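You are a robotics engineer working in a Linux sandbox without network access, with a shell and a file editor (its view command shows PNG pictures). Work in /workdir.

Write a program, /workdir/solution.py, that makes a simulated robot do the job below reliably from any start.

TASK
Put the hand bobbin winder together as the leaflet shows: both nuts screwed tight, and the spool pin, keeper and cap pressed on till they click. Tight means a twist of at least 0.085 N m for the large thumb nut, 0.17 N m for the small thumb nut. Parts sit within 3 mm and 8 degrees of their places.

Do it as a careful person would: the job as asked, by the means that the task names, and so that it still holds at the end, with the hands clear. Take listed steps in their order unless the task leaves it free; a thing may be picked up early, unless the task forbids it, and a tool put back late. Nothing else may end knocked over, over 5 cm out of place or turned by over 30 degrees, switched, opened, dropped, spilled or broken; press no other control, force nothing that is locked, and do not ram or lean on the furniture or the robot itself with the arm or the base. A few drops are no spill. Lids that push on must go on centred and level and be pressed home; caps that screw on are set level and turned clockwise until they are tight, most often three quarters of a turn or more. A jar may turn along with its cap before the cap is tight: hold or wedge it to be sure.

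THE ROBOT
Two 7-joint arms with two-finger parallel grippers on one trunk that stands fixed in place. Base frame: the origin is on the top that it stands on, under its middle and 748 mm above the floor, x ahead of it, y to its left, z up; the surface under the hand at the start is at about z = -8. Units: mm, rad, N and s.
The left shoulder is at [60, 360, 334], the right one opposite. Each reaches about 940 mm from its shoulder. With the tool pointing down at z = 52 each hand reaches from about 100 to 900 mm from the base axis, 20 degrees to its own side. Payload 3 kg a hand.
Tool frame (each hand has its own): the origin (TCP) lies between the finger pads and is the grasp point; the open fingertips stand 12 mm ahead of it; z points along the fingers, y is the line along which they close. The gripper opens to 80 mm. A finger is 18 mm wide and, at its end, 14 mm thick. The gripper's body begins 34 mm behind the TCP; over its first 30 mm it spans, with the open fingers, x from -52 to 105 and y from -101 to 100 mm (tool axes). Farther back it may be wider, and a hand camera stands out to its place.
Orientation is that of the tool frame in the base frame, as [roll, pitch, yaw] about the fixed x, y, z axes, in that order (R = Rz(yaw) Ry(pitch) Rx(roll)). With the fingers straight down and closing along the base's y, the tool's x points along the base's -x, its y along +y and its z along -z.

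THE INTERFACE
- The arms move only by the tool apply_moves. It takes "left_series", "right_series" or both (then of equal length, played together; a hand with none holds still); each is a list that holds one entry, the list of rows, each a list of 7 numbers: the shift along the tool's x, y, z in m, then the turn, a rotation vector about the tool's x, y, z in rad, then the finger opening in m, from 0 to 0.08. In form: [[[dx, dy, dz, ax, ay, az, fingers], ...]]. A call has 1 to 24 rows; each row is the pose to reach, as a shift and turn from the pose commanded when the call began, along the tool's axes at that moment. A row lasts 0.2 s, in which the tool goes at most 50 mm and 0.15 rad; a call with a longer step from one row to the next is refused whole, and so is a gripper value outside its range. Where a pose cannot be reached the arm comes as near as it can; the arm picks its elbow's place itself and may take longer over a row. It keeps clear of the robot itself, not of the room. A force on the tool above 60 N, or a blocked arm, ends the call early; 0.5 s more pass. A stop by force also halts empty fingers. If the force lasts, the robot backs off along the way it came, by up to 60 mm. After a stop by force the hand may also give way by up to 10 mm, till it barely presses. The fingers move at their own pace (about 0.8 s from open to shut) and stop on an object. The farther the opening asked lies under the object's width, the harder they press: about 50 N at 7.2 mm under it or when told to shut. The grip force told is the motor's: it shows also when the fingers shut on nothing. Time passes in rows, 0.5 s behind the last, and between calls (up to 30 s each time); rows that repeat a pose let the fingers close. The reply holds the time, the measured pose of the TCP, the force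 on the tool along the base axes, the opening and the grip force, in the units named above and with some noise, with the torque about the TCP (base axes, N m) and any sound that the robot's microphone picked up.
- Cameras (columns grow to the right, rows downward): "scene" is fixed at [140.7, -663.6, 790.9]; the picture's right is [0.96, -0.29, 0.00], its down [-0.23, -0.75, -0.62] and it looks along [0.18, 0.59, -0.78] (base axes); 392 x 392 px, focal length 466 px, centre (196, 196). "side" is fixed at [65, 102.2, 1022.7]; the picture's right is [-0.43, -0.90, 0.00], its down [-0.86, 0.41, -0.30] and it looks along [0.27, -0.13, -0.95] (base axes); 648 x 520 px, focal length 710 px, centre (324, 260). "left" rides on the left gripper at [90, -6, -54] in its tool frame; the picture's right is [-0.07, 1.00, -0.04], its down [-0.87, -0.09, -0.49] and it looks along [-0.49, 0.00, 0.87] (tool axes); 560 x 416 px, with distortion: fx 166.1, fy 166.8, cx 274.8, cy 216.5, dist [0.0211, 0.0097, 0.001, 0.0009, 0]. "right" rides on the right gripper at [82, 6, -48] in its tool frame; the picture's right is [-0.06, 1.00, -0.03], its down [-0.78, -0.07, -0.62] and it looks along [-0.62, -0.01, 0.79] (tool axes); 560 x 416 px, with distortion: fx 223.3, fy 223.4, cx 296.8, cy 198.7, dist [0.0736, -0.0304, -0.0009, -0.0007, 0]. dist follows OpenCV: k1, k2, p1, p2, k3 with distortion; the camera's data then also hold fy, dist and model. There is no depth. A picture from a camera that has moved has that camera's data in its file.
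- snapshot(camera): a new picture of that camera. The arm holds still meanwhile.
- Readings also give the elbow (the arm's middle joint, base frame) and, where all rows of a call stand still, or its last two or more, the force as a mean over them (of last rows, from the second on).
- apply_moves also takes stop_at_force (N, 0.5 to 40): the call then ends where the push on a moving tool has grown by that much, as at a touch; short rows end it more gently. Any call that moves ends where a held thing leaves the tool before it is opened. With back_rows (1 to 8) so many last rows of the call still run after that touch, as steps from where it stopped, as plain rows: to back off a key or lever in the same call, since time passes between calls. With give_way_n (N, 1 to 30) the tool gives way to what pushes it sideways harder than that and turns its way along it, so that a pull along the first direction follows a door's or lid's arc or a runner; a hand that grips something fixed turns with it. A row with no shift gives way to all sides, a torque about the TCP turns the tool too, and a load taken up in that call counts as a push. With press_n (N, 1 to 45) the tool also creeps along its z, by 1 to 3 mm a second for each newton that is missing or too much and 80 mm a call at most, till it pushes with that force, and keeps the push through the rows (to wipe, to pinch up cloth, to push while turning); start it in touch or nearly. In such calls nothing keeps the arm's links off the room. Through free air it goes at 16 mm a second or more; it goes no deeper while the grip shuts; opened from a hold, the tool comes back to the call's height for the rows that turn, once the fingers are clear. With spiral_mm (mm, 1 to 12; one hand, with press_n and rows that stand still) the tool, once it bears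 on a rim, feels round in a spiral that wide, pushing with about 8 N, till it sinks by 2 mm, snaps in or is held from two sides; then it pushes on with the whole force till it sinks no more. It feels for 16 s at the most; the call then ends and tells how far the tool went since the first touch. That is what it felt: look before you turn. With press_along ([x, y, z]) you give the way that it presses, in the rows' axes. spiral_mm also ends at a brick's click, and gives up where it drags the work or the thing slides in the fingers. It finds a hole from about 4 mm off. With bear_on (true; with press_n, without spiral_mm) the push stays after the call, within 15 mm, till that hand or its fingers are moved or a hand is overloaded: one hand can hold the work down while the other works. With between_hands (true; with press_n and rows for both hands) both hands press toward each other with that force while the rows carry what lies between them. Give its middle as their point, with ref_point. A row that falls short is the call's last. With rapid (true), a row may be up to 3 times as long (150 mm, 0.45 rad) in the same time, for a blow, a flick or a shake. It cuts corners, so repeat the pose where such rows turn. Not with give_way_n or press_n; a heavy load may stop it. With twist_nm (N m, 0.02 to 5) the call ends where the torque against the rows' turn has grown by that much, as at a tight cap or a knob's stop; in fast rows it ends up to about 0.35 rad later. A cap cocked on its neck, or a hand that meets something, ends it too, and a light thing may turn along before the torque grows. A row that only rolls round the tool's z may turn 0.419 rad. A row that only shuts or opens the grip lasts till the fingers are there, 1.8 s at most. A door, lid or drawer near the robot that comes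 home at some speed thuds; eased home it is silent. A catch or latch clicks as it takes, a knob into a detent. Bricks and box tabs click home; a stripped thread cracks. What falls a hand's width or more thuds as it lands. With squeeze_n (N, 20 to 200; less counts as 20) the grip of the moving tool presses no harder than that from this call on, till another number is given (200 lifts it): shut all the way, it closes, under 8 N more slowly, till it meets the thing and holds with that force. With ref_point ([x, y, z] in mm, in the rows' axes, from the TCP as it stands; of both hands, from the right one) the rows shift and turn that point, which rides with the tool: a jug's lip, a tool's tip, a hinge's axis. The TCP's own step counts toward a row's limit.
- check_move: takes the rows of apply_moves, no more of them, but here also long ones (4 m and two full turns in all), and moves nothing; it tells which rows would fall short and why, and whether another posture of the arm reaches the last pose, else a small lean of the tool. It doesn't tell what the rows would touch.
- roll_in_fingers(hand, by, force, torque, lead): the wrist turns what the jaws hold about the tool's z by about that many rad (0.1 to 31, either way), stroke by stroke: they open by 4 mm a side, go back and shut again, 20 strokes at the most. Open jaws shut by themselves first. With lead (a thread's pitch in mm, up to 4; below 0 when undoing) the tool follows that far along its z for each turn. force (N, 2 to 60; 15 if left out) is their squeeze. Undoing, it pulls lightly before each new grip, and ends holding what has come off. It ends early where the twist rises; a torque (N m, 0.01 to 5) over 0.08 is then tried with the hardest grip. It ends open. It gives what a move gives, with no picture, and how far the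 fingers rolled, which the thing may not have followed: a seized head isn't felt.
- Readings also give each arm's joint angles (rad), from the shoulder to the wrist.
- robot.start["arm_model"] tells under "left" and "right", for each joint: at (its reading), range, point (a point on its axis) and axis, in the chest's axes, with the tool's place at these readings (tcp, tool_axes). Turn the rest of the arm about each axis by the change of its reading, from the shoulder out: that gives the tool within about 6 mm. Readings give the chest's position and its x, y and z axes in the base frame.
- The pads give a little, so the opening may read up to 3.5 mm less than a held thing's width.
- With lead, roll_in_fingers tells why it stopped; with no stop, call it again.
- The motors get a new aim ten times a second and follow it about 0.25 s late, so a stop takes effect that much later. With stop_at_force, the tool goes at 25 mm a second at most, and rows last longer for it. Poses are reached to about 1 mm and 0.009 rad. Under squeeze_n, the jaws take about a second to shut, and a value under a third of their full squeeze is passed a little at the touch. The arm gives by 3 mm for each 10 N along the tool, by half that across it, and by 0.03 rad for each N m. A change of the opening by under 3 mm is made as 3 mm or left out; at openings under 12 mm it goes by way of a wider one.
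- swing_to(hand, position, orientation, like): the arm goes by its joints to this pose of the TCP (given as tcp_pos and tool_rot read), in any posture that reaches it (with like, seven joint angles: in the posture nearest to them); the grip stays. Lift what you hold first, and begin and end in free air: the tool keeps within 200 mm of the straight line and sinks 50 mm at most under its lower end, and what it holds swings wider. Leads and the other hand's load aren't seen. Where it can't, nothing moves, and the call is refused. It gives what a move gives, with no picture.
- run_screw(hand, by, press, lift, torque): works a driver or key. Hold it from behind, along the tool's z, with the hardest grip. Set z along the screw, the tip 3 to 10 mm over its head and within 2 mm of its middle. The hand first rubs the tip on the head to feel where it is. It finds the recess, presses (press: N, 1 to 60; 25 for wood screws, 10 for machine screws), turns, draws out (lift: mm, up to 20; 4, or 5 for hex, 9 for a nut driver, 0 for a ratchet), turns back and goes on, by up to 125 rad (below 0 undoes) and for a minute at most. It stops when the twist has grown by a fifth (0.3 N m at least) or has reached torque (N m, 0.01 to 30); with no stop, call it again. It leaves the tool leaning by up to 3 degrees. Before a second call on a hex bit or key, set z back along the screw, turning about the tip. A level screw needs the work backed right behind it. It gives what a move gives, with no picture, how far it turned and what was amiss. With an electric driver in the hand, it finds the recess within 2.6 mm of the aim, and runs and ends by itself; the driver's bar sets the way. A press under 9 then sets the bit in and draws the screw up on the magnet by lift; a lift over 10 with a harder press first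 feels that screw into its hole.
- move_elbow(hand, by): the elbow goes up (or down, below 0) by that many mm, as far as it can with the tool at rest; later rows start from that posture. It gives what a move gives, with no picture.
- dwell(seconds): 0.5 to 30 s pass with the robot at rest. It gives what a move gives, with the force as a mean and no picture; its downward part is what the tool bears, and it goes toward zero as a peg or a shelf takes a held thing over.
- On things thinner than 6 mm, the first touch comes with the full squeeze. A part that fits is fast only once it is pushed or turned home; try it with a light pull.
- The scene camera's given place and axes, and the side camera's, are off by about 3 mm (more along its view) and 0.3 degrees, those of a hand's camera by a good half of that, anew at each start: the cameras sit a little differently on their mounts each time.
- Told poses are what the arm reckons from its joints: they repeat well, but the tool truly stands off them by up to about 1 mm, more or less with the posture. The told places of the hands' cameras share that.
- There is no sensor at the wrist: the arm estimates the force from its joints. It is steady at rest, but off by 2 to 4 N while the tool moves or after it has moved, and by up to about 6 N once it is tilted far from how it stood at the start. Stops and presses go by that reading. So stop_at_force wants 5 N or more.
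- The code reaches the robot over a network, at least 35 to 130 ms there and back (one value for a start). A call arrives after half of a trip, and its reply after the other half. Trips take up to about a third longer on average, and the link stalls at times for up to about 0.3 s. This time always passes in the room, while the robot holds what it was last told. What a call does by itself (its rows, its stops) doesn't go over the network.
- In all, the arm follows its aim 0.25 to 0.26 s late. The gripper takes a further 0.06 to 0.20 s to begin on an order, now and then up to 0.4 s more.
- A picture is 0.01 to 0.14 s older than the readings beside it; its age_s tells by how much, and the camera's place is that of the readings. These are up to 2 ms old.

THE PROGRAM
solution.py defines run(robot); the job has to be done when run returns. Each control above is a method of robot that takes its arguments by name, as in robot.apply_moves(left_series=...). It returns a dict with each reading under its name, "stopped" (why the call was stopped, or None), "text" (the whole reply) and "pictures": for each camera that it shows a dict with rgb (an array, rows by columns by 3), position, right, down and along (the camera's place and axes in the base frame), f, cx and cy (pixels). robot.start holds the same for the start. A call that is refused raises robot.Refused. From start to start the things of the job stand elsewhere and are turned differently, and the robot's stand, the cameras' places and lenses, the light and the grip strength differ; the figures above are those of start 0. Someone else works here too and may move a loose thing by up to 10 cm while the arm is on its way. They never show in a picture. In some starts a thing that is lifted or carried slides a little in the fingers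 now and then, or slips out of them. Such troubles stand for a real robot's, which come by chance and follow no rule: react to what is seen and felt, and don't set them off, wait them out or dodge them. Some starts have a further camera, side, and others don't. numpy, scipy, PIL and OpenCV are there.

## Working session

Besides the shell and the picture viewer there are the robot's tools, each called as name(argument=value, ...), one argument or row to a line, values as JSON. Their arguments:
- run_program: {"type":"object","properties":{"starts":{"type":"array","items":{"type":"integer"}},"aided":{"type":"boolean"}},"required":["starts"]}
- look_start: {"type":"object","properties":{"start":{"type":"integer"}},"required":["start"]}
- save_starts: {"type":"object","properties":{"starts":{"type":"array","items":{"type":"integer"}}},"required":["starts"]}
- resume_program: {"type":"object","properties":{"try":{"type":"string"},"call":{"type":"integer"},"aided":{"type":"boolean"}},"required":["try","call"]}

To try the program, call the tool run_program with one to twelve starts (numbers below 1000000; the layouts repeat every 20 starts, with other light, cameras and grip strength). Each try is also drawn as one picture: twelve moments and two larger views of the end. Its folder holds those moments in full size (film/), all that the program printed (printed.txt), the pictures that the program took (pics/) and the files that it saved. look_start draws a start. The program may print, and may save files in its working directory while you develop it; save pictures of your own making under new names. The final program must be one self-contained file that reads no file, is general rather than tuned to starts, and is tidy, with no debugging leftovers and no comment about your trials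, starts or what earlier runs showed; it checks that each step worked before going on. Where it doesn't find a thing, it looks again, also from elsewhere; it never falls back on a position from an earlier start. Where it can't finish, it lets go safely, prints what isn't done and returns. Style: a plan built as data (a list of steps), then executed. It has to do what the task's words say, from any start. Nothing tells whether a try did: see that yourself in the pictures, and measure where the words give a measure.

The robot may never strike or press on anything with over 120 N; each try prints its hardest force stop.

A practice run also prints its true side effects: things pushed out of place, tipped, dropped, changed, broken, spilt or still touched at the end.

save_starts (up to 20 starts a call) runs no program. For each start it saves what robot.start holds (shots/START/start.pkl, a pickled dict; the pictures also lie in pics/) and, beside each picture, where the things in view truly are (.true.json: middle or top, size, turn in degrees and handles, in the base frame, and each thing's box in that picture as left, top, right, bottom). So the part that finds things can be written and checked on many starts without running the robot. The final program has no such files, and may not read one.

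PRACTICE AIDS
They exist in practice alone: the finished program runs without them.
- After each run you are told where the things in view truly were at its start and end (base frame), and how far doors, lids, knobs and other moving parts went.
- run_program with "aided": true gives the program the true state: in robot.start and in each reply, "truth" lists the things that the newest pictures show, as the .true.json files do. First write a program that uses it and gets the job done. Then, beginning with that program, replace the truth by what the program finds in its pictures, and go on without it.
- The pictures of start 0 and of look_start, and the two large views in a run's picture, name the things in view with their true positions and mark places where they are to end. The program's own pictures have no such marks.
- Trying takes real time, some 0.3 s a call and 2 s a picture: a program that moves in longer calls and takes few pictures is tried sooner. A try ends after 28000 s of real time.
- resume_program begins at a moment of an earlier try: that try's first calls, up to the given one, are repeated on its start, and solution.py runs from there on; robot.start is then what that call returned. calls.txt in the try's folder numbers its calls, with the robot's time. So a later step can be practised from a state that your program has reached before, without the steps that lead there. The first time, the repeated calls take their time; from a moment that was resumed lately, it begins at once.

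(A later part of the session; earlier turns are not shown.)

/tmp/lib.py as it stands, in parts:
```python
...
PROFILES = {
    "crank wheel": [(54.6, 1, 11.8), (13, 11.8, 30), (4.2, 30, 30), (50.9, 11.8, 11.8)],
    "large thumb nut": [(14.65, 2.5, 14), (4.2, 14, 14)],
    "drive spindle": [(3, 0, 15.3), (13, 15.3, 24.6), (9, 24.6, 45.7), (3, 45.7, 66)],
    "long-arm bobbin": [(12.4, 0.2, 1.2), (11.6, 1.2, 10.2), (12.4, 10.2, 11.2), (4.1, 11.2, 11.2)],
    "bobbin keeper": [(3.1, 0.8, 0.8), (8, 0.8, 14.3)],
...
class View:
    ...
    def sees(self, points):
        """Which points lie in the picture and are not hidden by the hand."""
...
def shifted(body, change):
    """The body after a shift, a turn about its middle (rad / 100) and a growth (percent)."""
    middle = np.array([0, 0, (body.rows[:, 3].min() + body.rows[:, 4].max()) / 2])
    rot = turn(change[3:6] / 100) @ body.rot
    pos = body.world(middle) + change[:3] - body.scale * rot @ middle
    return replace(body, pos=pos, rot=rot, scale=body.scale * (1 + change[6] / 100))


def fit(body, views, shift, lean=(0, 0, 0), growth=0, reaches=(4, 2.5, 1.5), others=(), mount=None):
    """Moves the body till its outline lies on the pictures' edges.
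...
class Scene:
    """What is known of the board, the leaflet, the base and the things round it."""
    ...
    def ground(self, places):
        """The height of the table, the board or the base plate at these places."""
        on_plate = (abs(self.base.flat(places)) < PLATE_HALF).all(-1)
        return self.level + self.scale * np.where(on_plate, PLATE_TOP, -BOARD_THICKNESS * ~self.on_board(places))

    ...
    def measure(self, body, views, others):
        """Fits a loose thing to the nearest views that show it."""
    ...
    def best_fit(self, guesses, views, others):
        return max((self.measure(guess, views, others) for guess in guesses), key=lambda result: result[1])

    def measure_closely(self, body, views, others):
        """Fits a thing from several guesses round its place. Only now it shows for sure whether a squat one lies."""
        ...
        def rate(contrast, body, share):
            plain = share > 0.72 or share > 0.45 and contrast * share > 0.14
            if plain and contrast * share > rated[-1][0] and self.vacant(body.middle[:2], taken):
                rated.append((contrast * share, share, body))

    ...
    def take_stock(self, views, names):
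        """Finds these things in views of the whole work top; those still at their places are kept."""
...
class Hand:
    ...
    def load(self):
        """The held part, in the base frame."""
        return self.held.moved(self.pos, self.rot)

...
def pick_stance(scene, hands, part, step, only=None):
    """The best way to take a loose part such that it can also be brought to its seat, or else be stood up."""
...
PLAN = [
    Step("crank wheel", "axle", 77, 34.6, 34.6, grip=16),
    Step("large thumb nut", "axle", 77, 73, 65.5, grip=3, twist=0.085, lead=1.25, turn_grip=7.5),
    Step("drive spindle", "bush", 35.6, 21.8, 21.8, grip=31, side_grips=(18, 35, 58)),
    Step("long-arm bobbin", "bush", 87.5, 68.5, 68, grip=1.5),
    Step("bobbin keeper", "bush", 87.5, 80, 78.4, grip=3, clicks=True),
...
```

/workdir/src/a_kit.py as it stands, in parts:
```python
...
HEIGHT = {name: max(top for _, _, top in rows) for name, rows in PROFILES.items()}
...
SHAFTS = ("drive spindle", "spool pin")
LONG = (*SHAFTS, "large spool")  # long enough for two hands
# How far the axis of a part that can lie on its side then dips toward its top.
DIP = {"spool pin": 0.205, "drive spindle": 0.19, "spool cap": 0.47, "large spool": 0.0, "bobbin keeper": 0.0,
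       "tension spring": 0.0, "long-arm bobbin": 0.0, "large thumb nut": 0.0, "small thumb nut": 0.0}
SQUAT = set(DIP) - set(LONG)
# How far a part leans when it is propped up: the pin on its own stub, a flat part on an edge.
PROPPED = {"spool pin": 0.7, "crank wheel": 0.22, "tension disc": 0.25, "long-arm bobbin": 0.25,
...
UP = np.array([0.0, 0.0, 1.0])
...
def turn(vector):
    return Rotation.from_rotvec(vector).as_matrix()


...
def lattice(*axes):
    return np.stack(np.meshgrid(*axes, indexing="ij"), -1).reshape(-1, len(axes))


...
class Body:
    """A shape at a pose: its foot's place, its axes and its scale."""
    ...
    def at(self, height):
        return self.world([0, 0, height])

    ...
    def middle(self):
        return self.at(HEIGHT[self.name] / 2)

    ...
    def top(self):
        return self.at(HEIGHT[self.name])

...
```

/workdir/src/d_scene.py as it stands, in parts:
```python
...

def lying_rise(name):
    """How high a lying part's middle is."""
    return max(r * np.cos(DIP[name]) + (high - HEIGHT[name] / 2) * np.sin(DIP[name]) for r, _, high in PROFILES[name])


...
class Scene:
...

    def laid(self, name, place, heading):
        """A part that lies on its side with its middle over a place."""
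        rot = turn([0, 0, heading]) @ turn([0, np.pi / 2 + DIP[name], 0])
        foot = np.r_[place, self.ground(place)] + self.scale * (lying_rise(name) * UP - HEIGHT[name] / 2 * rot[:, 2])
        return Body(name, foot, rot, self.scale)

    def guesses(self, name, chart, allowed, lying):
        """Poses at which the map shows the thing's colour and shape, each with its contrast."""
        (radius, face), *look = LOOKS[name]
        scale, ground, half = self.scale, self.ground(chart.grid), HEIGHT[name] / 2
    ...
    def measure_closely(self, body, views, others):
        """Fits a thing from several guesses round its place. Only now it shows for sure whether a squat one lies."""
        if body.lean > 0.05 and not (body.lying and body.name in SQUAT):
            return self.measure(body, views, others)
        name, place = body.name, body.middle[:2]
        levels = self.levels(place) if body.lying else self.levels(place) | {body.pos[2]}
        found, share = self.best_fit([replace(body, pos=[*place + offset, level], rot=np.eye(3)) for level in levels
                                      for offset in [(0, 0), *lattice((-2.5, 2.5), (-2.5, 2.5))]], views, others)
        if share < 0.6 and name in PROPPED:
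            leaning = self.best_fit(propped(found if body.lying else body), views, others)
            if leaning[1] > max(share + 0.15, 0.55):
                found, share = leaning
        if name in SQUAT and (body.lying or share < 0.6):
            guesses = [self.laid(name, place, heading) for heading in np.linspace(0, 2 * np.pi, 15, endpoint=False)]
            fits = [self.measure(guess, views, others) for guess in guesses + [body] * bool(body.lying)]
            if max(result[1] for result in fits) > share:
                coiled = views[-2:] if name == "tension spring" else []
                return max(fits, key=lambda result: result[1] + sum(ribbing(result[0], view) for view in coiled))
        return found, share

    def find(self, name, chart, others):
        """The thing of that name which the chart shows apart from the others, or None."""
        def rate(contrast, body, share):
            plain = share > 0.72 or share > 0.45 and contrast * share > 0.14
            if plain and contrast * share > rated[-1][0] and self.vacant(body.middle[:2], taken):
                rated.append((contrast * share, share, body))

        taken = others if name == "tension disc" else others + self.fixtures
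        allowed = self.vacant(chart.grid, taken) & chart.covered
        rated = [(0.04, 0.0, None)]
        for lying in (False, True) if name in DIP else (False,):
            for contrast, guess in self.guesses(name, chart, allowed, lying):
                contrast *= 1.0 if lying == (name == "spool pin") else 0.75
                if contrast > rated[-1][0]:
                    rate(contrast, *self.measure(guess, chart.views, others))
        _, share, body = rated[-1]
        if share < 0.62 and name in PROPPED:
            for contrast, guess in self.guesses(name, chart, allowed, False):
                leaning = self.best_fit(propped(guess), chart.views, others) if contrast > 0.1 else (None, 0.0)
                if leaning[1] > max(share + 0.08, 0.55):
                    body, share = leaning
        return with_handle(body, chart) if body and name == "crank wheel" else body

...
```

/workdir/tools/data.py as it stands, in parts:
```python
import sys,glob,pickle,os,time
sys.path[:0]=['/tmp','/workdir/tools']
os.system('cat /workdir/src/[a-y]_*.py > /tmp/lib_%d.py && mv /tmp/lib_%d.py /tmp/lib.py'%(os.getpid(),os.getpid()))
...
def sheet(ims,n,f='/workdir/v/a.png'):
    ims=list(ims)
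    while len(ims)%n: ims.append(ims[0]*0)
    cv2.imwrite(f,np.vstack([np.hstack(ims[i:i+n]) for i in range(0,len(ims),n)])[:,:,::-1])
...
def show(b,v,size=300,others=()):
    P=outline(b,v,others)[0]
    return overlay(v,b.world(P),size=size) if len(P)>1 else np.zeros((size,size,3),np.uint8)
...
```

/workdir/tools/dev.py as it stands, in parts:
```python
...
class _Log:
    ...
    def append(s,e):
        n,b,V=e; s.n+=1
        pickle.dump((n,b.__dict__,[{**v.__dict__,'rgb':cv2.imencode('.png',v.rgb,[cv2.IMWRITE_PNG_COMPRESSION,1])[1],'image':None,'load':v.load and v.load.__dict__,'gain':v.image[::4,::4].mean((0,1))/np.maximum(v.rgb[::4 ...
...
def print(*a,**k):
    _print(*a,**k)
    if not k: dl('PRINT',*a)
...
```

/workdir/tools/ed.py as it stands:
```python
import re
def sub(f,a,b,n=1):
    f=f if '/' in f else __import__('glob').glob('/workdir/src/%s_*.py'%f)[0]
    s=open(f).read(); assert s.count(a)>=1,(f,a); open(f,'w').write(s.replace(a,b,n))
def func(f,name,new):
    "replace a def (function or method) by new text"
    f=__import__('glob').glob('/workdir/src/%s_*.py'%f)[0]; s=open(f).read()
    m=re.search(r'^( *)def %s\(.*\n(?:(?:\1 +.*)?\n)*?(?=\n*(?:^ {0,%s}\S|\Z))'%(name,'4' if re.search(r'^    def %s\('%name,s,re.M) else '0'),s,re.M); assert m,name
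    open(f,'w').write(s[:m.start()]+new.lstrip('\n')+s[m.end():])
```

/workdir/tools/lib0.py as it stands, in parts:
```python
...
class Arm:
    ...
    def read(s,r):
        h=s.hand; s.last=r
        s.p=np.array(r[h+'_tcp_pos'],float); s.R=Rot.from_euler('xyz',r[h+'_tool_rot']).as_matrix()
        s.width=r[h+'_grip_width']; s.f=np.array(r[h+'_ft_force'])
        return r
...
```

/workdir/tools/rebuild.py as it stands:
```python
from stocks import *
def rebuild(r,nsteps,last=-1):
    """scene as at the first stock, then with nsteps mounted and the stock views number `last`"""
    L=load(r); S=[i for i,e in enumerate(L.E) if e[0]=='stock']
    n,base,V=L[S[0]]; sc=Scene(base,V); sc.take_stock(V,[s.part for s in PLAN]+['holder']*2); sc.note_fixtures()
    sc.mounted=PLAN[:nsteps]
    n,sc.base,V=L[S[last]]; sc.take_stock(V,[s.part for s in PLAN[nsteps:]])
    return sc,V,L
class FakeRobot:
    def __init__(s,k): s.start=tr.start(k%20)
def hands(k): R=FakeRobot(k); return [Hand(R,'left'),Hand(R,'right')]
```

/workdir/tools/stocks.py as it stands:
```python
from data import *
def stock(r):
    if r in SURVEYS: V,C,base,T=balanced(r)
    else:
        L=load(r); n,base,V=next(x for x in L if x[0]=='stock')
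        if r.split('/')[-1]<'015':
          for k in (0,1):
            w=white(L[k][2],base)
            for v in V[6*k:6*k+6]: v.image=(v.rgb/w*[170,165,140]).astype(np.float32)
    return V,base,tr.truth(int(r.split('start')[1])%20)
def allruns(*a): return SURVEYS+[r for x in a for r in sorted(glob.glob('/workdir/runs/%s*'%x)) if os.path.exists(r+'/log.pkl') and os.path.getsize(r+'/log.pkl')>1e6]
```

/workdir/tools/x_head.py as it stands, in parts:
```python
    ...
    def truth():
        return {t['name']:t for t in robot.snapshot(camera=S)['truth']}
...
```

View /workdir/v/a.png

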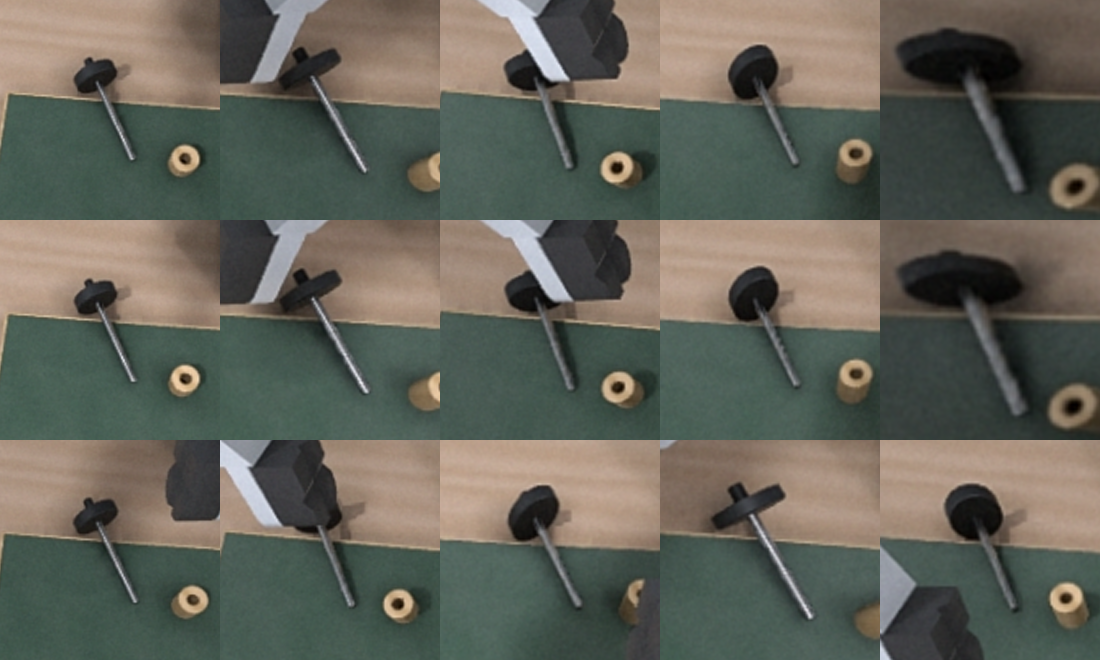

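```bash
cd /workdir && sed -n '205,300p' runs/047_start160/dev.txt | cut -c1-230 | grep -v swing_to; sed -n '115,140p' runs/047_start160/dev.txt | cut -c1-230 | grep -v swing_to
```

```text
1253 #598   TIGHT True
1259 #604   fit 67 locate_base base d [-0.1   0.18  0.12] w [ 0.    0.   -0.08] q 0.94 s 0.9282
1259 #604   fit 68 <genexpr> small thumb nut d [ 0.02 -0.12  0.61] w [0. 0. 0.] q 0.86 
1259 #604 STEP spool pin
1306 #639 stock 69 2 of 3 [('pool cap', 442, -392, 9), ('ge spool', 463, 53, 30)]
1365 #675 stock 70 3 of 3 [('pool cap', 442, -392, 9), ('ge spool', 463, 53, 30), ('pool pin', 541, 257, 8, 'L')]
1387 #684   follow 71 spool pin [541.06 257.43   8.45] GONE
1401 #690   follow 72 spool pin [541.06 257.43   8.45] GONE
1456 #723 stock 73 3 of 3 [('pool cap', 442, -392, 9), ('ge spool', 463, 53, 30), ('pool pin', 540, 257, 9, 'L')]
1484 #732   follow 74 spool pin [539.92 256.88   8.89] GONE
1499 #738   follow 75 spool pin [539.92 256.88   8.89] GONE
1556 #774 stock 76 3 of 3 [('pool cap', 442, -392, 9), ('ge spool', 463, 53, 30), ('pool pin', 541, 258, 10, 'L')]
1588 #783   follow 77 spool pin [540.83 257.51   9.85] GONE
1603 #789   follow 78 spool pin [540.83 257.51   9.85] GONE
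1661 #823 stock 79 3 of 3 [('pool cap', 442, -392, 9), ('ge spool', 463, 53, 30), ('pool pin', 540, 257, 9, 'L')]
1661 #823 PRINT spool pin: it was not found
1694 #834   follow 80 spool pin [539.82 256.83   8.81] GONE
1710 #840   follow 81 spool pin [539.82 256.83   8.81] GONE
1710 #840 PRINT spool pin: it was not found
1752 #858   fit 82 locate_base base d [ 0.14 -0.27 -0.34] w [0.   0.   0.11] q 0.94 s 0.9288
1752 #858   fit 83 <genexpr> spool pin d [ 0.03 -0.6   3.08] w [0. 0. 0.] q 0.09 
1752 #858   fit 84 <genexpr> spool pin d [-0.04 -0.36  0.87] w [0. 0. 0.] q 0.09 
1752 #858   fit 85 <genexpr> spool pin d [-0.03 -0.31  0.46] w [0. 0. 0.] q 0.08 
1752 #858   fit 86 <genexpr> spool pin d [ 0.17 -0.81  2.2 ] w [0. 0. 0.] q 0.07 
1752 #858   fit 87 <genexpr> spool pin d [ 0.61 -0.45  2.55] w [0. 0. 0.] q 0.08 
1752 #858   fit 88 <genexpr> spool pin d [ 0.81 -0.16  0.5 ] w [0. 0. 0.] q 0.10 
1777 #871   fit 89 locate_base base d [0.42 0.5  0.46] w [0.   0.   0.19] q 0.92 s 0.9301
1777 #871   fit 90 <genexpr> spool pin d [ 0.33 -0.46  2.11] w [0. 0. 0.] q 0.14 
1777 #871   fit 91 <genexpr> spool pin d [ 0.1  -0.1   0.47] w [0. 0. 0.] q 0.14 
1777 #871   fit 92 <genexpr> spool pin d [ 0.33 -0.81 -1.08] w [0. 0. 0.] q 0.13 
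1777 #871   fit 93 <genexpr> spool pin d [ 0.09  1.24 -0.48] w [0. 0. 0.] q 0.12 
1777 #871   fit 94 <genexpr> spool pin d [0.08 0.95 1.41] w [0. 0. 0.] q 0.13 
1777 #871   fit 95 <genexpr> spool pin d [ 0.04  0.81 -0.61] w [0. 0. 0.] q 0.13 
1777 #871 PRINT spool pin: it was not found
1810 #890   fit 96 locate_base base d [-0.33 -0.15  0.07] w [ 0.    0.   -0.19] q 0.95 s 0.9265
1810 #890   fit 97 <genexpr> spool pin d [ 0.14 -0.75  2.66] w [0. 0. 0.] q 0.09 
1810 #890   fit 98 <genexpr> spool pin d [ 0.61 -1.03  1.39] w [0. 0. 0.] q 0.08 
1810 #890   fit 99 <genexpr> spool pin d [ 0.06 -0.41  0.99] w [0. 0. 0.] q 0.09 
1810 #890   fit 100 <genexpr> spool pin d [-0.08 -0.57  2.91] w [0. 0. 0.] q 0.07 
1810 #890   fit 101 <genexpr> spool pin d [ 0.82 -1.38  1.34] w [0. 0. 0.] q 0.11 
1810 #890   fit 102 <genexpr> spool pin d [ 0.82 -1.03  0.84] w [0. 0. 0.] q 0.11 
1837 #904   fit 103 locate_base base d [ 0.49  0.17 -0.11] w [0.   0.   0.06] q 0.96 s 0.9293
1837 #904   fit 104 <genexpr> spool pin d [ 0.37 -0.31  4.09] w [0. 0. 0.] q 0.15 
1837 #904   fit 105 <genexpr> spool pin d [ 0.15 -0.71  2.45] w [0. 0. 0.] q 0.17 
1837 #904   fit 106 <genexpr> spool pin d [ 0.02 -0.89  0.68] w [0. 0. 0.] q 0.16 
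1837 #904   fit 107 <genexpr> spool pin d [-0.17 -1.01 -1.25] w [0. 0. 0.] q 0.17 
 695 #338   fit 38 locate_base base d [ 0.02 -0.34 -0.03] w [0.   0.   0.06] q 0.92 s 0.9287
 695 #338   fit 39 <genexpr> bobbin keeper d [ 0.38 -0.47 -0.17] w [0. 0. 0.] q 0.92 
 695 #338 STEP tension disc
 702 #345   follow 40 tension disc [389.82 201.41  14.5 ] [ 0.07 -0.36 -0.29] ax [0. 0. 1.] q 0.82 
 702 #345   stance left [389.66 201.43  23.77] [-1.03  0.15  0.  ] cost 3.1
 714 #351     apply_moves left {'squeeze_n': 200.0} [389.6, 201.7, 24.4] F [-0.9, 0.1, 1.5] M 0.29 w 29.9 
 714 #351   held [ 1.15 -0.   12.42] tilt 0.149
 721 #358   fit 41 locate_base base d [ 0.37 -0.65 -0.58] w [0.   0.   0.13] q 0.81 s 0.9312
 721 #358   sight_load 42 [0. 0. 0.]
 738 #365     apply_moves left  [307.4, 43.5, 54.3] F [-0.9, -0.4, 1.2] M 0.07 w 5.0 stopped in row 21 (left hand): the held thing left the tool; the commanded pose is now the measured one
 740 #367 PRINT tension disc: it slipped out of the fingers
 799 #406 stock 43 5 of 7 [('pool cap', 442, -392, 9), ('humb nut', 304, -222, 8), ('ge spool', 463, 53, 30), ('ion disc', 397, 266, 14), ('n spring', 371, -394, 9)]
 845 #417   fit 44 locate_base base d [-0.47  0.42  0.1 ] w [ 0.    0.   -0.16] q 0.84 s 0.9300
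 845 #417   fit 45 <genexpr> tension disc d [-0.33 -0.72 -0.47] w [0. 0. 0.] q 0.85 
 850 #423   fit 46 locate_base base d [-0.23  0.62  0.8 ] w [ 0.    0.   -0.06] q 0.94 s 0.9266
 850 #423   fit 47 <genexpr> tension disc d [-0.32 -0.7   0.32] w [0. 0. 0.] q 0.79 
 850 #423 STEP tension disc
```

```bash
cd /workdir && ./py <<'E'
from rebuild import *
sc,V,L=rebuild('047_start160',9,3)
b=[b for b in sc.loose if b.name=='spool pin'][0]
print(b.middle,b.axis,b.pos,b.top,sc.level,sc.measure(b,V,[])[1])
V=sorted([v for v in V if v.sees(b.middle)],key=lambda v:np.linalg.norm(v.pos-b.middle))[:4]
ims=[show(b,v,260) for v in V]
n,b2,W=L[71]
f,q=sc.measure(b2,W,[]); print(f.middle,f.axis,q,[w.tcp for w in W])
ims+=[show(f,v,260) for v in W]+[cv2.resize(W[-1].rgb[::-1,::-1],(260,260))]
sheet(ims,4)
H=hands(0); s=pick_stance(sc,H,b,PLAN[9]); print(s.cost,s.hand.side,s.pos,s.attitude)
E
```

```text
[541.06 257.43   8.45] [-0.92 -0.36 -0.14] [583.06 273.96  14.73] [499.05 240.91   2.16] 1.1736438071142707 0.4823729693889618
[543.56 258.64  11.9 ] [-0.9  -0.39 -0.21] 0.3408574163913727 [array([566.2, 265.9, 138.3]), array([512.3, 245.5,  60.8]), array([568.8, 267.8,  61. ])]
1.0507469266084635 left [567.71 267.92  15.43] [-2.77  0.    0.  ]
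```

View /workdir/v/a.png

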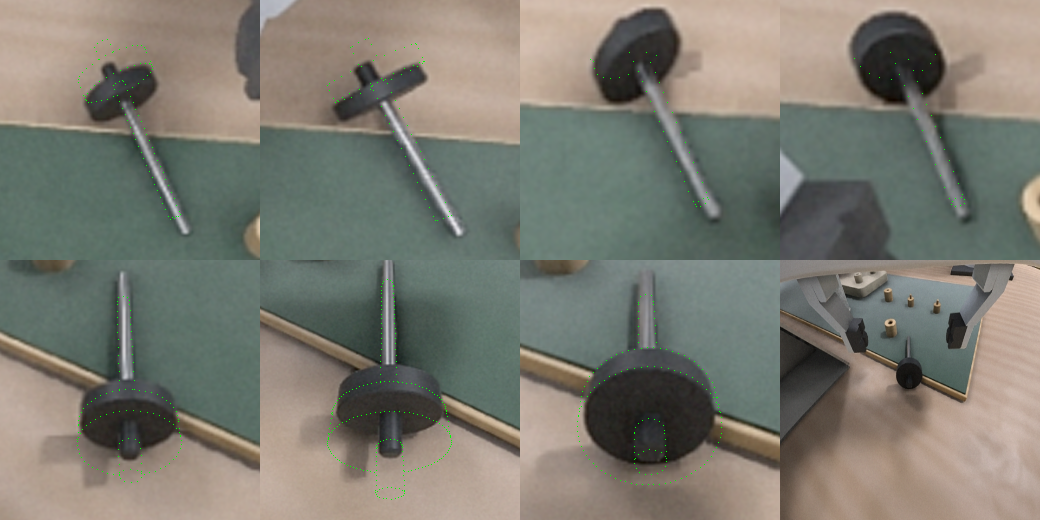

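save_starts(
  starts=[200,201,202,203,204,205,206,207,208,209,210,211,212,213,214,215,216,217,218,219],
)

```text
shots/200: start.pkl, pics/000_scene.true.json, pics/000_right.true.json, pics/000_left.true.json, pics/000_side.true.json
shots/201: start.pkl, pics/000_scene.true.json, pics/000_right.true.json, pics/000_left.true.json, pics/000_side.true.json
shots/202: start.pkl, pics/000_scene.true.json, pics/000_right.true.json, pics/000_left.true.json, pics/000_side.true.json
shots/203: start.pkl, pics/000_scene.true.json, pics/000_right.true.json, pics/000_left.true.json, pics/000_side.true.json
shots/204: start.pkl, pics/000_scene.true.json, pics/000_right.true.json, pics/000_left.true.json, pics/000_side.true.json
shots/205: start.pkl, pics/000_scene.true.json, pics/000_right.true.json, pics/000_left.true.json, pics/000_side.true.json
shots/206: start.pkl, pics/000_scene.true.json, pics/000_right.true.json, pics/000_left.true.json, pics/000_side.true.json
shots/207: start.pkl, pics/000_scene.true.json, pics/000_right.true.json, pics/000_left.true.json, pics/000_side.true.json
shots/208: start.pkl, pics/000_scene.true.json, pics/000_right.true.json, pics/000_left.true.json, pics/000_side.true.json
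shots/209: start.pkl, pics/000_scene.true.json, pics/000_right.true.json, pics/000_left.true.json, pics/000_side.true.json
shots/210: start.pkl, pics/000_scene.true.json, pics/000_right.true.json, pics/000_left.true.json, pics/000_side.true.json
shots/211: start.pkl, pics/000_scene.true.json, pics/000_right.true.json, pics/000_left.true.json, pics/000_side.true.json
shots/212: start.pkl, pics/000_scene.true.json, pics/000_right.true.json, pics/000_left.true.json, pics/000_side.true.json
shots/213: start.pkl, pics/000_scene.true.json, pics/000_right.true.json, pics/000_left.true.json, pics/000_side.true.json
shots/214: start.pkl, pics/000_scene.true.json, pics/000_right.true.json, pics/000_left.true.json, pics/000_side.true.json
shots/215: start.pkl, pics/000_scene.true.json, pics/000_right.true.json, pics/000_left.true.json, pics/000_side.true.json
shots/216: start.pkl, pics/000_scene.true.json, pics/000_right.true.json, pics/000_left.true.json, pics/000_side.true.json
shots/217: start.pkl, pics/000_scene.true.json, pics/000_right.true.json, pics/000_left.true.json, pics/000_side.true.json
shots/218: start.pkl, pics/000_scene.true.json, pics/000_right.true.json, pics/000_left.true.json, pics/000_side.true.json
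shots/219: start.pkl, pics/000_scene.true.json, pics/000_right.true.json, pics/000_left.true.json, pics/000_side.true.json
```

```bash
cd /workdir && cat tools/tr.py tools/stocks.py tools/planreg.py; ls shots | tr '\n' ' '
```

```text
import json,glob,pickle,numpy as np
def truth(s):
    T={}
    for f in glob.glob(f'/workdir/shots/{s}/pics/*.true.json'):
        for t in json.load(open(f))['things']:
            T[(t['name'],tuple(t['centre']))]=t
    return sorted(T.values(),key=lambda t:t['name'])
def start(s): return pickle.load(open(f'/workdir/shots/{s}/start.pkl','rb'))
from data import *
def stock(r):
    if r in SURVEYS: V,C,base,T=balanced(r)
    else:
        L=load(r); n,base,V=next(x for x in L if x[0]=='stock')
        if r.split('/')[-1]<'015':
          for k in (0,1):
            w=white(L[k][2],base)
            for v in V[6*k:6*k+6]: v.image=(v.rgb/w*[170,165,140]).astype(np.float32)
    return V,base,tr.truth(int(r.split('start')[1])%20)
def allruns(*a): return SURVEYS+[r for x in a for r in sorted(glob.glob('/workdir/runs/%s*'%x)) if os.path.exists(r+'/log.pkl') and os.path.getsize(r+'/log.pkl')>1e6]
from rebuild import *
from multiprocessing import Pool
R={}
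for r in allruns('01','02','03'):
    if '/030_start107' not in r and not r.split('/')[-1][:3] in('025','026','027','028'): R[int(r.split('start')[1])%20]=r
def one(k):
    f='/workdir/v/scenes/%d.pkl'%k
    if not os.path.exists(f):
        try: V,base,T=stock(R[k])
        except StopIteration: return k,'no stock',R[k]
        sc=Scene(base,V); sc.take_stock(V,[s.part for s in PLAN]+['holder']*2); sc.note_fixtures(); pickle.dump(sc,open(f,'wb'))
    sc=pickle.load(open(f,'rb')); H=hands(k); out=[]; t=time.time()
    for st in PLAN:
        b=next(b for b in sc.loose if b.name==st.part); s=pick_stance(sc,H,b,st)
        out.append('%s%4.1f%s'%(s.hand.side[0],s.cost,' .:*#'[int(round(abs(s.attitude[1])/0.15))]) if s else ' NONE ')
        sc.loose.remove(b); sc.mounted.append(st)
    return '%2d'%k,' '.join(out),round(time.time()-t)
with Pool(2) as p:
    for x in p.imap(one,sorted(R)): print(*x,flush=True)
0 1 10 11 12 13 14 15 16 17 18 19 2 200 201 202 203 204 205 206 207 208 209 210 211 212 213 214 215 216 217 218 219 3 4 5 6 7 8 9 
```

```bash
cd /workdir && ./py <<'E'
print(tr.truth(200)[-4])
for k in range(20):
    A,B=tr.truth(k),tr.truth(200+k); out=[]
    g=lambda T,n:[t for t in T if t['name']==n]
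    ba,bb=g(A,'bobbin winder leaflet')[0],g(B,'bobbin winder leaflet')[0]
    d0=np.array(bb['centre'])-ba['centre']
    for t in B:
        if t['name'] in PROFILES and g(A,t['name']):
            d=min((np.array(t['centre'])-a['centre']-d0 for a in g(A,t['name'])),key=np.linalg.norm)
            out.append('%3d'%np.linalg.norm(d[:2]))
    print(k,d0.round(),*out,'| pin tilt',[t['tilt'] for t in g(A,'spool pin')+g(B,'spool pin')],[(t['name'],t['tilt']) for t in B if t['name'] in PROFILES and t['tilt']>2 and t['name']!='spool pin'])
E
```

```text
{'name': 'tension disc', 'centre': [390.0, 201.0, 14.0], 'size': [32.0, 32.0, 5.0], 'yaw': -95.0, 'tilt': 0, 'foot_top_z': [12.0, 17.0], 'box': [322, -68, 349, -56]}
0 [0. 0. 0.]   1   0   0   0   1   1   0   1  16   0   0   1 | pin tilt [94, 94] []
1 [0. 0. 0.]   1   0   0   0   0   1   0   0   0   0   1   1 | pin tilt [109, 109] []
2 [0. 0. 0.]   0   0   0   0   0   0   0   0   0   0   0   0 | pin tilt [102, 102] []
3 [0. 0. 0.]   1   0   0   0   0   0   0   0   0   0   0   0 | pin tilt [94, 94] []
4 [0. 0. 0.]   0   0   0   0   0   0   0   0   0   0   0   0 | pin tilt [102, 102] []
5 [0. 0. 0.]   0   0   0   0   1   0   0   0   0   0   0   0 | pin tilt [102, 102] []
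6 [0. 0. 0.]   0   0   0   0   0   0   0   0   0   0   0   0 | pin tilt [103, 103] []
7 [0. 0. 0.]   0   0   0   1   0   1   0   0   3   0   0   1 | pin tilt [109, 109] []
8 [0. 0. 0.]   0   0   0   0   0   0   0   0   0   0   0   0 | pin tilt [94, 94] []
9 [0. 0. 0.]   0   0   0   0   0   0   0   0   0   0   0   0 | pin tilt [102, 102] []
10 [0. 0. 0.]   0   0   0   0   0   0   0   0   2   0   0   0 | pin tilt [109, 109] []
11 [0. 0. 0.]   0   0   0   0   0   0   0   0   1   0   0   0 | pin tilt [102, 102] []
12 [0. 0. 0.]   0   0   0   0   0   0   0   0   1   0   0   0 | pin tilt [94, 94] []
13 [0. 0. 0.]   0   0   0   0   0   0   1   0   0   0   1   0 | pin tilt [102, 102] []
14 [0. 0. 0.]   0   0   0   0   0   0   0   0  21   0   0   0 | pin tilt [102, 102] []
15 [0. 0. 0.]   0   0   0   0   0   0   0   0   1   0   0   0 | pin tilt [102, 102] []
16 [0. 0. 0.]   0   0   0   0   0   0   0   0   2   0   0   0 | pin tilt [109, 109] []
17 [0. 0. 0.]   0   0   0   0   0   0   0   0   2   0   0   0 | pin tilt [109, 109] []
18 [0. 0. 0.]   0   0   0   0   0   0   0   0   0   0   0   0 | pin tilt [94, 94] []
19 [0. 0. 0.]   0   0   0   0   0   0   0   0   0   0   0   0 | pin tilt [102, 102] []
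```

```bash
cd /workdir && python3 - <<'E'
import sys; sys.path.insert(0,'/workdir/tools'); sys.dont_write_bytecode=True
from ed import *
s=open('src/a_kit.py').read()
a=s.index('# How far the axis of a part'); b=s.index('# How far a part leans when')
s=s[:a]+'''# These can lie on their side, too.
SQUAT = ("spool cap", "bobbin keeper", "tension spring", "long-arm bobbin", "large thumb nut", "small thumb nut")
'''+s[b:]
open('src/a_kit.py','w').write(s)
func('d','lying_rise','''
def lying_pose(name, ground=np.zeros_like):
    """The height of a lying part's middle, and how its axis dips toward its top.

    ground tells the height under the points so far along it from the middle.
    """
    along, radius = np.vstack([lattice(np.linspace(low, high, 9) - HEIGHT[name] / 2, [r])
                               for r, low, high in PROFILES[name]]).T
    floor = ground(along)
    return min(((floor + radius * np.cos(dip) + along * np.sin(dip)).max(), dip) for dip in np.arange(-0.5, 0.5, 0.01))
''')
func('d','laid','''
    def laid(self, name, place, heading):
        """A part that lies on its side with its middle over a place, maybe across an edge."""
        rot = turn([0, 0, heading])
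        height, dip = lying_pose(name, lambda along: self.ground(place + np.outer(along, self.scale * rot[:2, 0]))
                                 / self.scale)
        rot = rot @ turn([0, np.pi / 2 + dip, 0])
        return Body(name, np.r_[place, 0] + self.scale * (height * UP - HEIGHT[name] / 2 * rot[:, 2]), rot, self.scale)
''')
sub('d','''def lying_pose(''','''def slid(body):
    """Poses along a lying thing's axis, where one of its rims is easily taken for another."""
    return [replace(body, pos=body.at(along) + rise * UP) for along, rise in lattice((0, -8, 8), (0, -4, 4))]


def lying_pose(''')
sub('d','''        if body.lean > 0.05 and not (body.lying and body.name in SQUAT):
            return self.measure(body, views, others)
''','''        if body.lean > 0.05 and not (body.lying and body.name in SQUAT):
            return self.best_fit(slid(body), views, others)
''')
sub('d','if name in DIP else','if name in LONG + SQUAT else')
sub('d','''                    rate(contrast, *self.measure(guess, chart.views, others))
''','''                    rate(contrast, *self.best_fit(slid(guess)[::3] if lying and name in SHAFTS else [guess],
                                                  chart.views, others))
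''')
E
grep -n "DIP" src/*.py
cat > tools/pinreg.py <<'E'
from stocks import *
from multiprocessing import Pool
names=[s.part for s in PLAN]+['holder']*2
def one(r):
    V,base,T=stock(r)
    t=time.time(); sc=Scene(base,V); sc.take_stock(V,names); t=time.time()-t
    out=[]
    for b in sc.loose:
        if b.name!='holder':
            e=min(np.linalg.norm((x['centre']-b.middle)[:2]) for x in T if x['name']==b.name)
            if b.name=='spool pin': out.insert(0,'pin e %.0f tilt %.0f/%d q %.2f'%(e,np.degrees(b.lean),[x for x in T if x['name']==b.name][0]['tilt'],sc.measure(b,V,[])[1]))
            elif e>3 or b.lying: out.append((b.name,round(e),bool(b.lying)))
    return r[-12:],len(sc.loose),*out,set(names)-{b.name for b in sc.loose} or '',round(t)
with Pool(2) as p:
    for x in p.imap(one,[r for r in allruns(*sys.argv[1:]) if any(r.split('/')[-1].startswith(a) for a in sys.argv[1:])]): print(*x,flush=True)
E
./py 024 029 034 046 047 < tools/pinreg.py
```

```text
multiprocessing.pool.RemoteTraceback: 
"""
Traceback (most recent call last):
  File "/tmp/sIOtL.py", line 7, in one
    t=time.time(); sc=Scene(base,V); sc.take_stock(V,names); t=time.time()-t
                                     ~~~~~~~~~~~~~^^^^^^^^^
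  File "/tmp/lib.py", line 659, in take_stock
    body = missing and self.find(name, chart, self.loose)
                       ~~~~~~~~~^^^^^^^^^^^^^^^^^^^^^^^^^
  File "/tmp/lib.py", line 640, in find
    for contrast, guess in self.guesses(name, chart, allowed, lying):
                           ~~~~~~~~~~~~^^^^^^^^^^^^^^^^^^^^^^^^^^^^^
  File "/tmp/lib.py", line 591, in guesses
    values = likeness(chart.tints(ground + scale * lying_rise(name)), *look)
                                                   ^^^^^^^^^^
NameError: name 'lying_rise' is not defined. Did you mean: 'lying_pose'?
"""

The above exception was the direct cause of the following exception:

Traceback (most recent call last):
  File "/tmp/sIOtL.py", line 16, in <module>
    for x in p.imap(one,[r for r in allruns(*sys.argv[1:]) if any(r.split('/')[-1].startswith(a) for a in sys.argv[1:])]): print(*x,flush=True)
             ~~~~~~^^^^^^^^^^^^^^^^^^^^^^^^^^^^^^^^^^^^^^^^^^^^^^^^^^^^^^^^^^^^^^^^^^^^^^^^^^^^^^^^^^^^^^^^^^^^^^^^^^^^^^
NameError: name 'lying_rise' is not defined
```

```bash
cd /workdir && grep -n "lying_rise\|lying_pose\|def slid\|slid(" src/*.py; sed -i 's/scale \* lying_rise(name)/scale * lying_pose(name)[0]/' src/d_scene.py; ./py 024 029 034 046 047 < tools/pinreg.py
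```

```text
src/d_scene.py:37:def slid(body):
src/d_scene.py:42:def lying_pose(name, ground=np.zeros_like):
src/d_scene.py:137:        height, dip = lying_pose(name, lambda along: self.ground(place + np.outer(along, self.scale * rot[:2, 0]))
src/d_scene.py:159:        values = likeness(chart.tints(ground + scale * lying_rise(name)), *look)
src/d_scene.py:180:            return self.best_fit(slid(body), views, others)
src/d_scene.py:211:                    rate(contrast, *self.best_fit(slid(guess)[::3] if lying and name in SHAFTS else [guess],
/024_start53 14 pin e 1 tilt 102/102 q 0.73  37
/024_start55 14 pin e 0 tilt 102/102 q 0.70  29
/024_start57 14 pin e 1 tilt 109/109 q 0.77  27
/024_start58 14 pin e 1 tilt 94/94 q 0.74  36
/024_start59 14 pin e 1 tilt 101/102 q 0.77  26
/029_start72 14 pin e 7 tilt 95/94 q 0.82  29
/029_start73 14 pin e 1 tilt 102/102 q 0.74  26
/029_start74 14 pin e 11 tilt 102/102 q 0.67  27
/029_start75 14 pin e 1 tilt 102/102 q 0.74  25
/029_start76 14 pin e 1 tilt 109/109 q 0.80  24
/029_start77 14 pin e 1 tilt 109/109 q 0.71  29
/029_start88 14 pin e 0 tilt 94/94 q 0.79  34
/029_start89 14 pin e 1 tilt 101/102 q 0.69  27
034_start120 14 pin e 20 tilt 95/94 q 0.79  26
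034_start121 14 pin e 3 tilt 109/109 q 0.77  25
034_start123 14 pin e 1 tilt 95/94 q 0.81  26
034_start127 14 pin e 0 tilt 110/109 q 0.75  35
034_start132 14 pin e 7 tilt 93/94 q 0.80  27
034_start135 14 pin e 1 tilt 102/102 q 0.80  27
034_start136 14 pin e 2 tilt 110/109 q 0.82  25
034_start137 14 pin e 1 tilt 109/109 q 0.82  26
046_start141 14 pin e 2 tilt 109/109 q 0.80  24
046_start144 14 pin e 1 tilt 103/102 q 0.69  24
046_start146 14 pin e 1 tilt 102/103 q 0.87  24
046_start149 14 pin e 0 tilt 102/102 q 0.69  24
046_start150 14 pin e 2 tilt 110/109 q 0.71  25
046_start153 14 pin e 1 tilt 102/102 q 0.66 ('tension spring', 1, True)  24
046_start155 14 pin e 0 tilt 102/102 q 0.69  26
046_start158 14 pin e 1 tilt 93/94 q 0.72  26
047_start153 14 pin e 1 tilt 102/102 q 0.64  22
047_start160 14 pin e 5 tilt 94/94 q 0.74  24
047_start161 14 pin e 2 tilt 109/109 q 0.66  28
047_start162 14 pin e 3 tilt 102/102 q 0.75  24
047_start163 14 pin e 2 tilt 95/94 q 0.80  20
047_start164 14 pin e 1 tilt 102/102 q 0.68  22
047_start165 14 pin e 1 tilt 101/102 q 0.76  25
047_start166 14 pin e 0 tilt 103/103 q 0.82  25
```

```bash
cd /workdir && ./py <<'E'
from rebuild import *
from multiprocessing import Pool
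def one(r):
    L=load(r); k=int(r.split('start')[1])%20; sc=pickle.load(open('/workdir/v/scenes/%d.pkl'%k,'rb')); out=[]
    rng=np.random.default_rng(k)
    for i,e in enumerate(L.E):
        if e[0]=='follow spool pin' and len(out)<3:
            n,b,V=L[i]; t=time.time(); f,q=sc.measure_closely(b,V,[]); t=time.time()-t
            ok=[np.linalg.norm(sc.measure_closely(shifted(b,np.r_[rng.normal(0,3,3),rng.normal(0,5,3),0]),V,[])[0].middle-f.middle)<1.5 for _ in range(3)]
            out.append('%.1f q%.2f %d/3 %.1fs'%(np.linalg.norm(f.middle-b.middle),q,sum(ok),t))
    return r[-12:],*out
with Pool(2) as p:
    for x in p.imap(one,sorted(glob.glob('/workdir/runs/047*')+glob.glob('/workdir/runs/034*'))): print(*x,sep=' | ')
E
```

```text
034_start120 | 0.0 q0.67 3/3 2.9s
034_start121 | 0.1 q0.66 3/3 2.5s
034_start123 | 4.5 q0.25 0/3 3.0s | 5.7 q0.27 0/3 2.7s | 0.0 q0.73 2/3 2.6s
034_start127 | 0.0 q0.69 3/3 2.7s
034_start132 | 0.3 q0.65 2/3 2.6s
034_start135 | 0.2 q0.78 2/3 2.7s
034_start136 | 0.0 q0.84 3/3 1.9s
034_start137 | 0.0 q0.81 2/3 2.1s
047_start153 | 0.2 q0.65 1/3 2.1s
047_start160 | 9.1 q0.76 3/3 2.4s | 9.8 q0.75 3/3 3.0s | 8.1 q0.79 1/3 2.4s
047_start161 | 0.4 q0.66 3/3 2.6s
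047_start162 | 0.3 q0.82 3/3 2.1s
047_start163 | 0.1 q0.57 2/3 2.4s | 0.0 q0.85 3/3 1.7s | 0.0 q0.83 2/3 2.1s
047_start164 | 2.1 q0.72 1/3 1.9s
047_start165 | 0.0 q0.78 2/3 2.6s
047_start166 | 0.0 q0.82 2/3 2.6s
```

```bash
cd /workdir && ./py <<'E'
from rebuild import *
from multiprocessing import Pool
best=lambda R:max(R,key=lambda x:x[1])
def m(b,V,re): return fit(b,V,(3,3,5),(.1,.1,.1),reaches=re)
N=(7,5,3,2,1.5); W=(14,10,7,5,3,2,1.5)
def A(b,V): return best(m(g,V,N) for g in slid(b))
def B(b,V): return best(m(g,V,W) for g in slid(b))
def C(b,V):
    f=best(m(g,V,W) for g in slid(b)[:3])[0]
    return best(m(replace(f,pos=f.at(a)),V,N) for a in (0,-9,-4,4,9))
def D(b,V): return A(A(b,V)[0],V)
def one(r):
    L=load(r); k=int(r.split('start')[1])%20; rng=np.random.default_rng(k)
    i=[i for i,e in enumerate(L.E) if e[0]=='follow spool pin'][-1]
    n,b,V=L[i]; f,q=D(b,V)
    G=[shifted(f,np.r_[rng.normal(0,3,3),rng.normal(0,5,3),0]) for _ in range(4)]
    return [sum(np.linalg.norm(F(g,V)[0].middle-f.middle)<1.5 for g in G) for F in (A,B,C,D)]
with Pool(2) as p:
    R=p.map(one,sorted(glob.glob('/workdir/runs/047*')+glob.glob('/workdir/runs/034*')))
print(np.array(R).T,np.sum(R,0),4*len(R))
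E
```

```text
[[4 3 3 3 2 3 4 3 2 4 2 4 3 4 3 3]
 [4 4 4 3 4 4 4 4 3 4 4 4 4 4 4 4]
 [4 4 4 4 4 4 4 4 2 4 4 4 4 4 4 3]
 [4 4 3 4 4 4 4 4 3 4 2 4 4 4 4 4]] [50 62 61 60] 64
```

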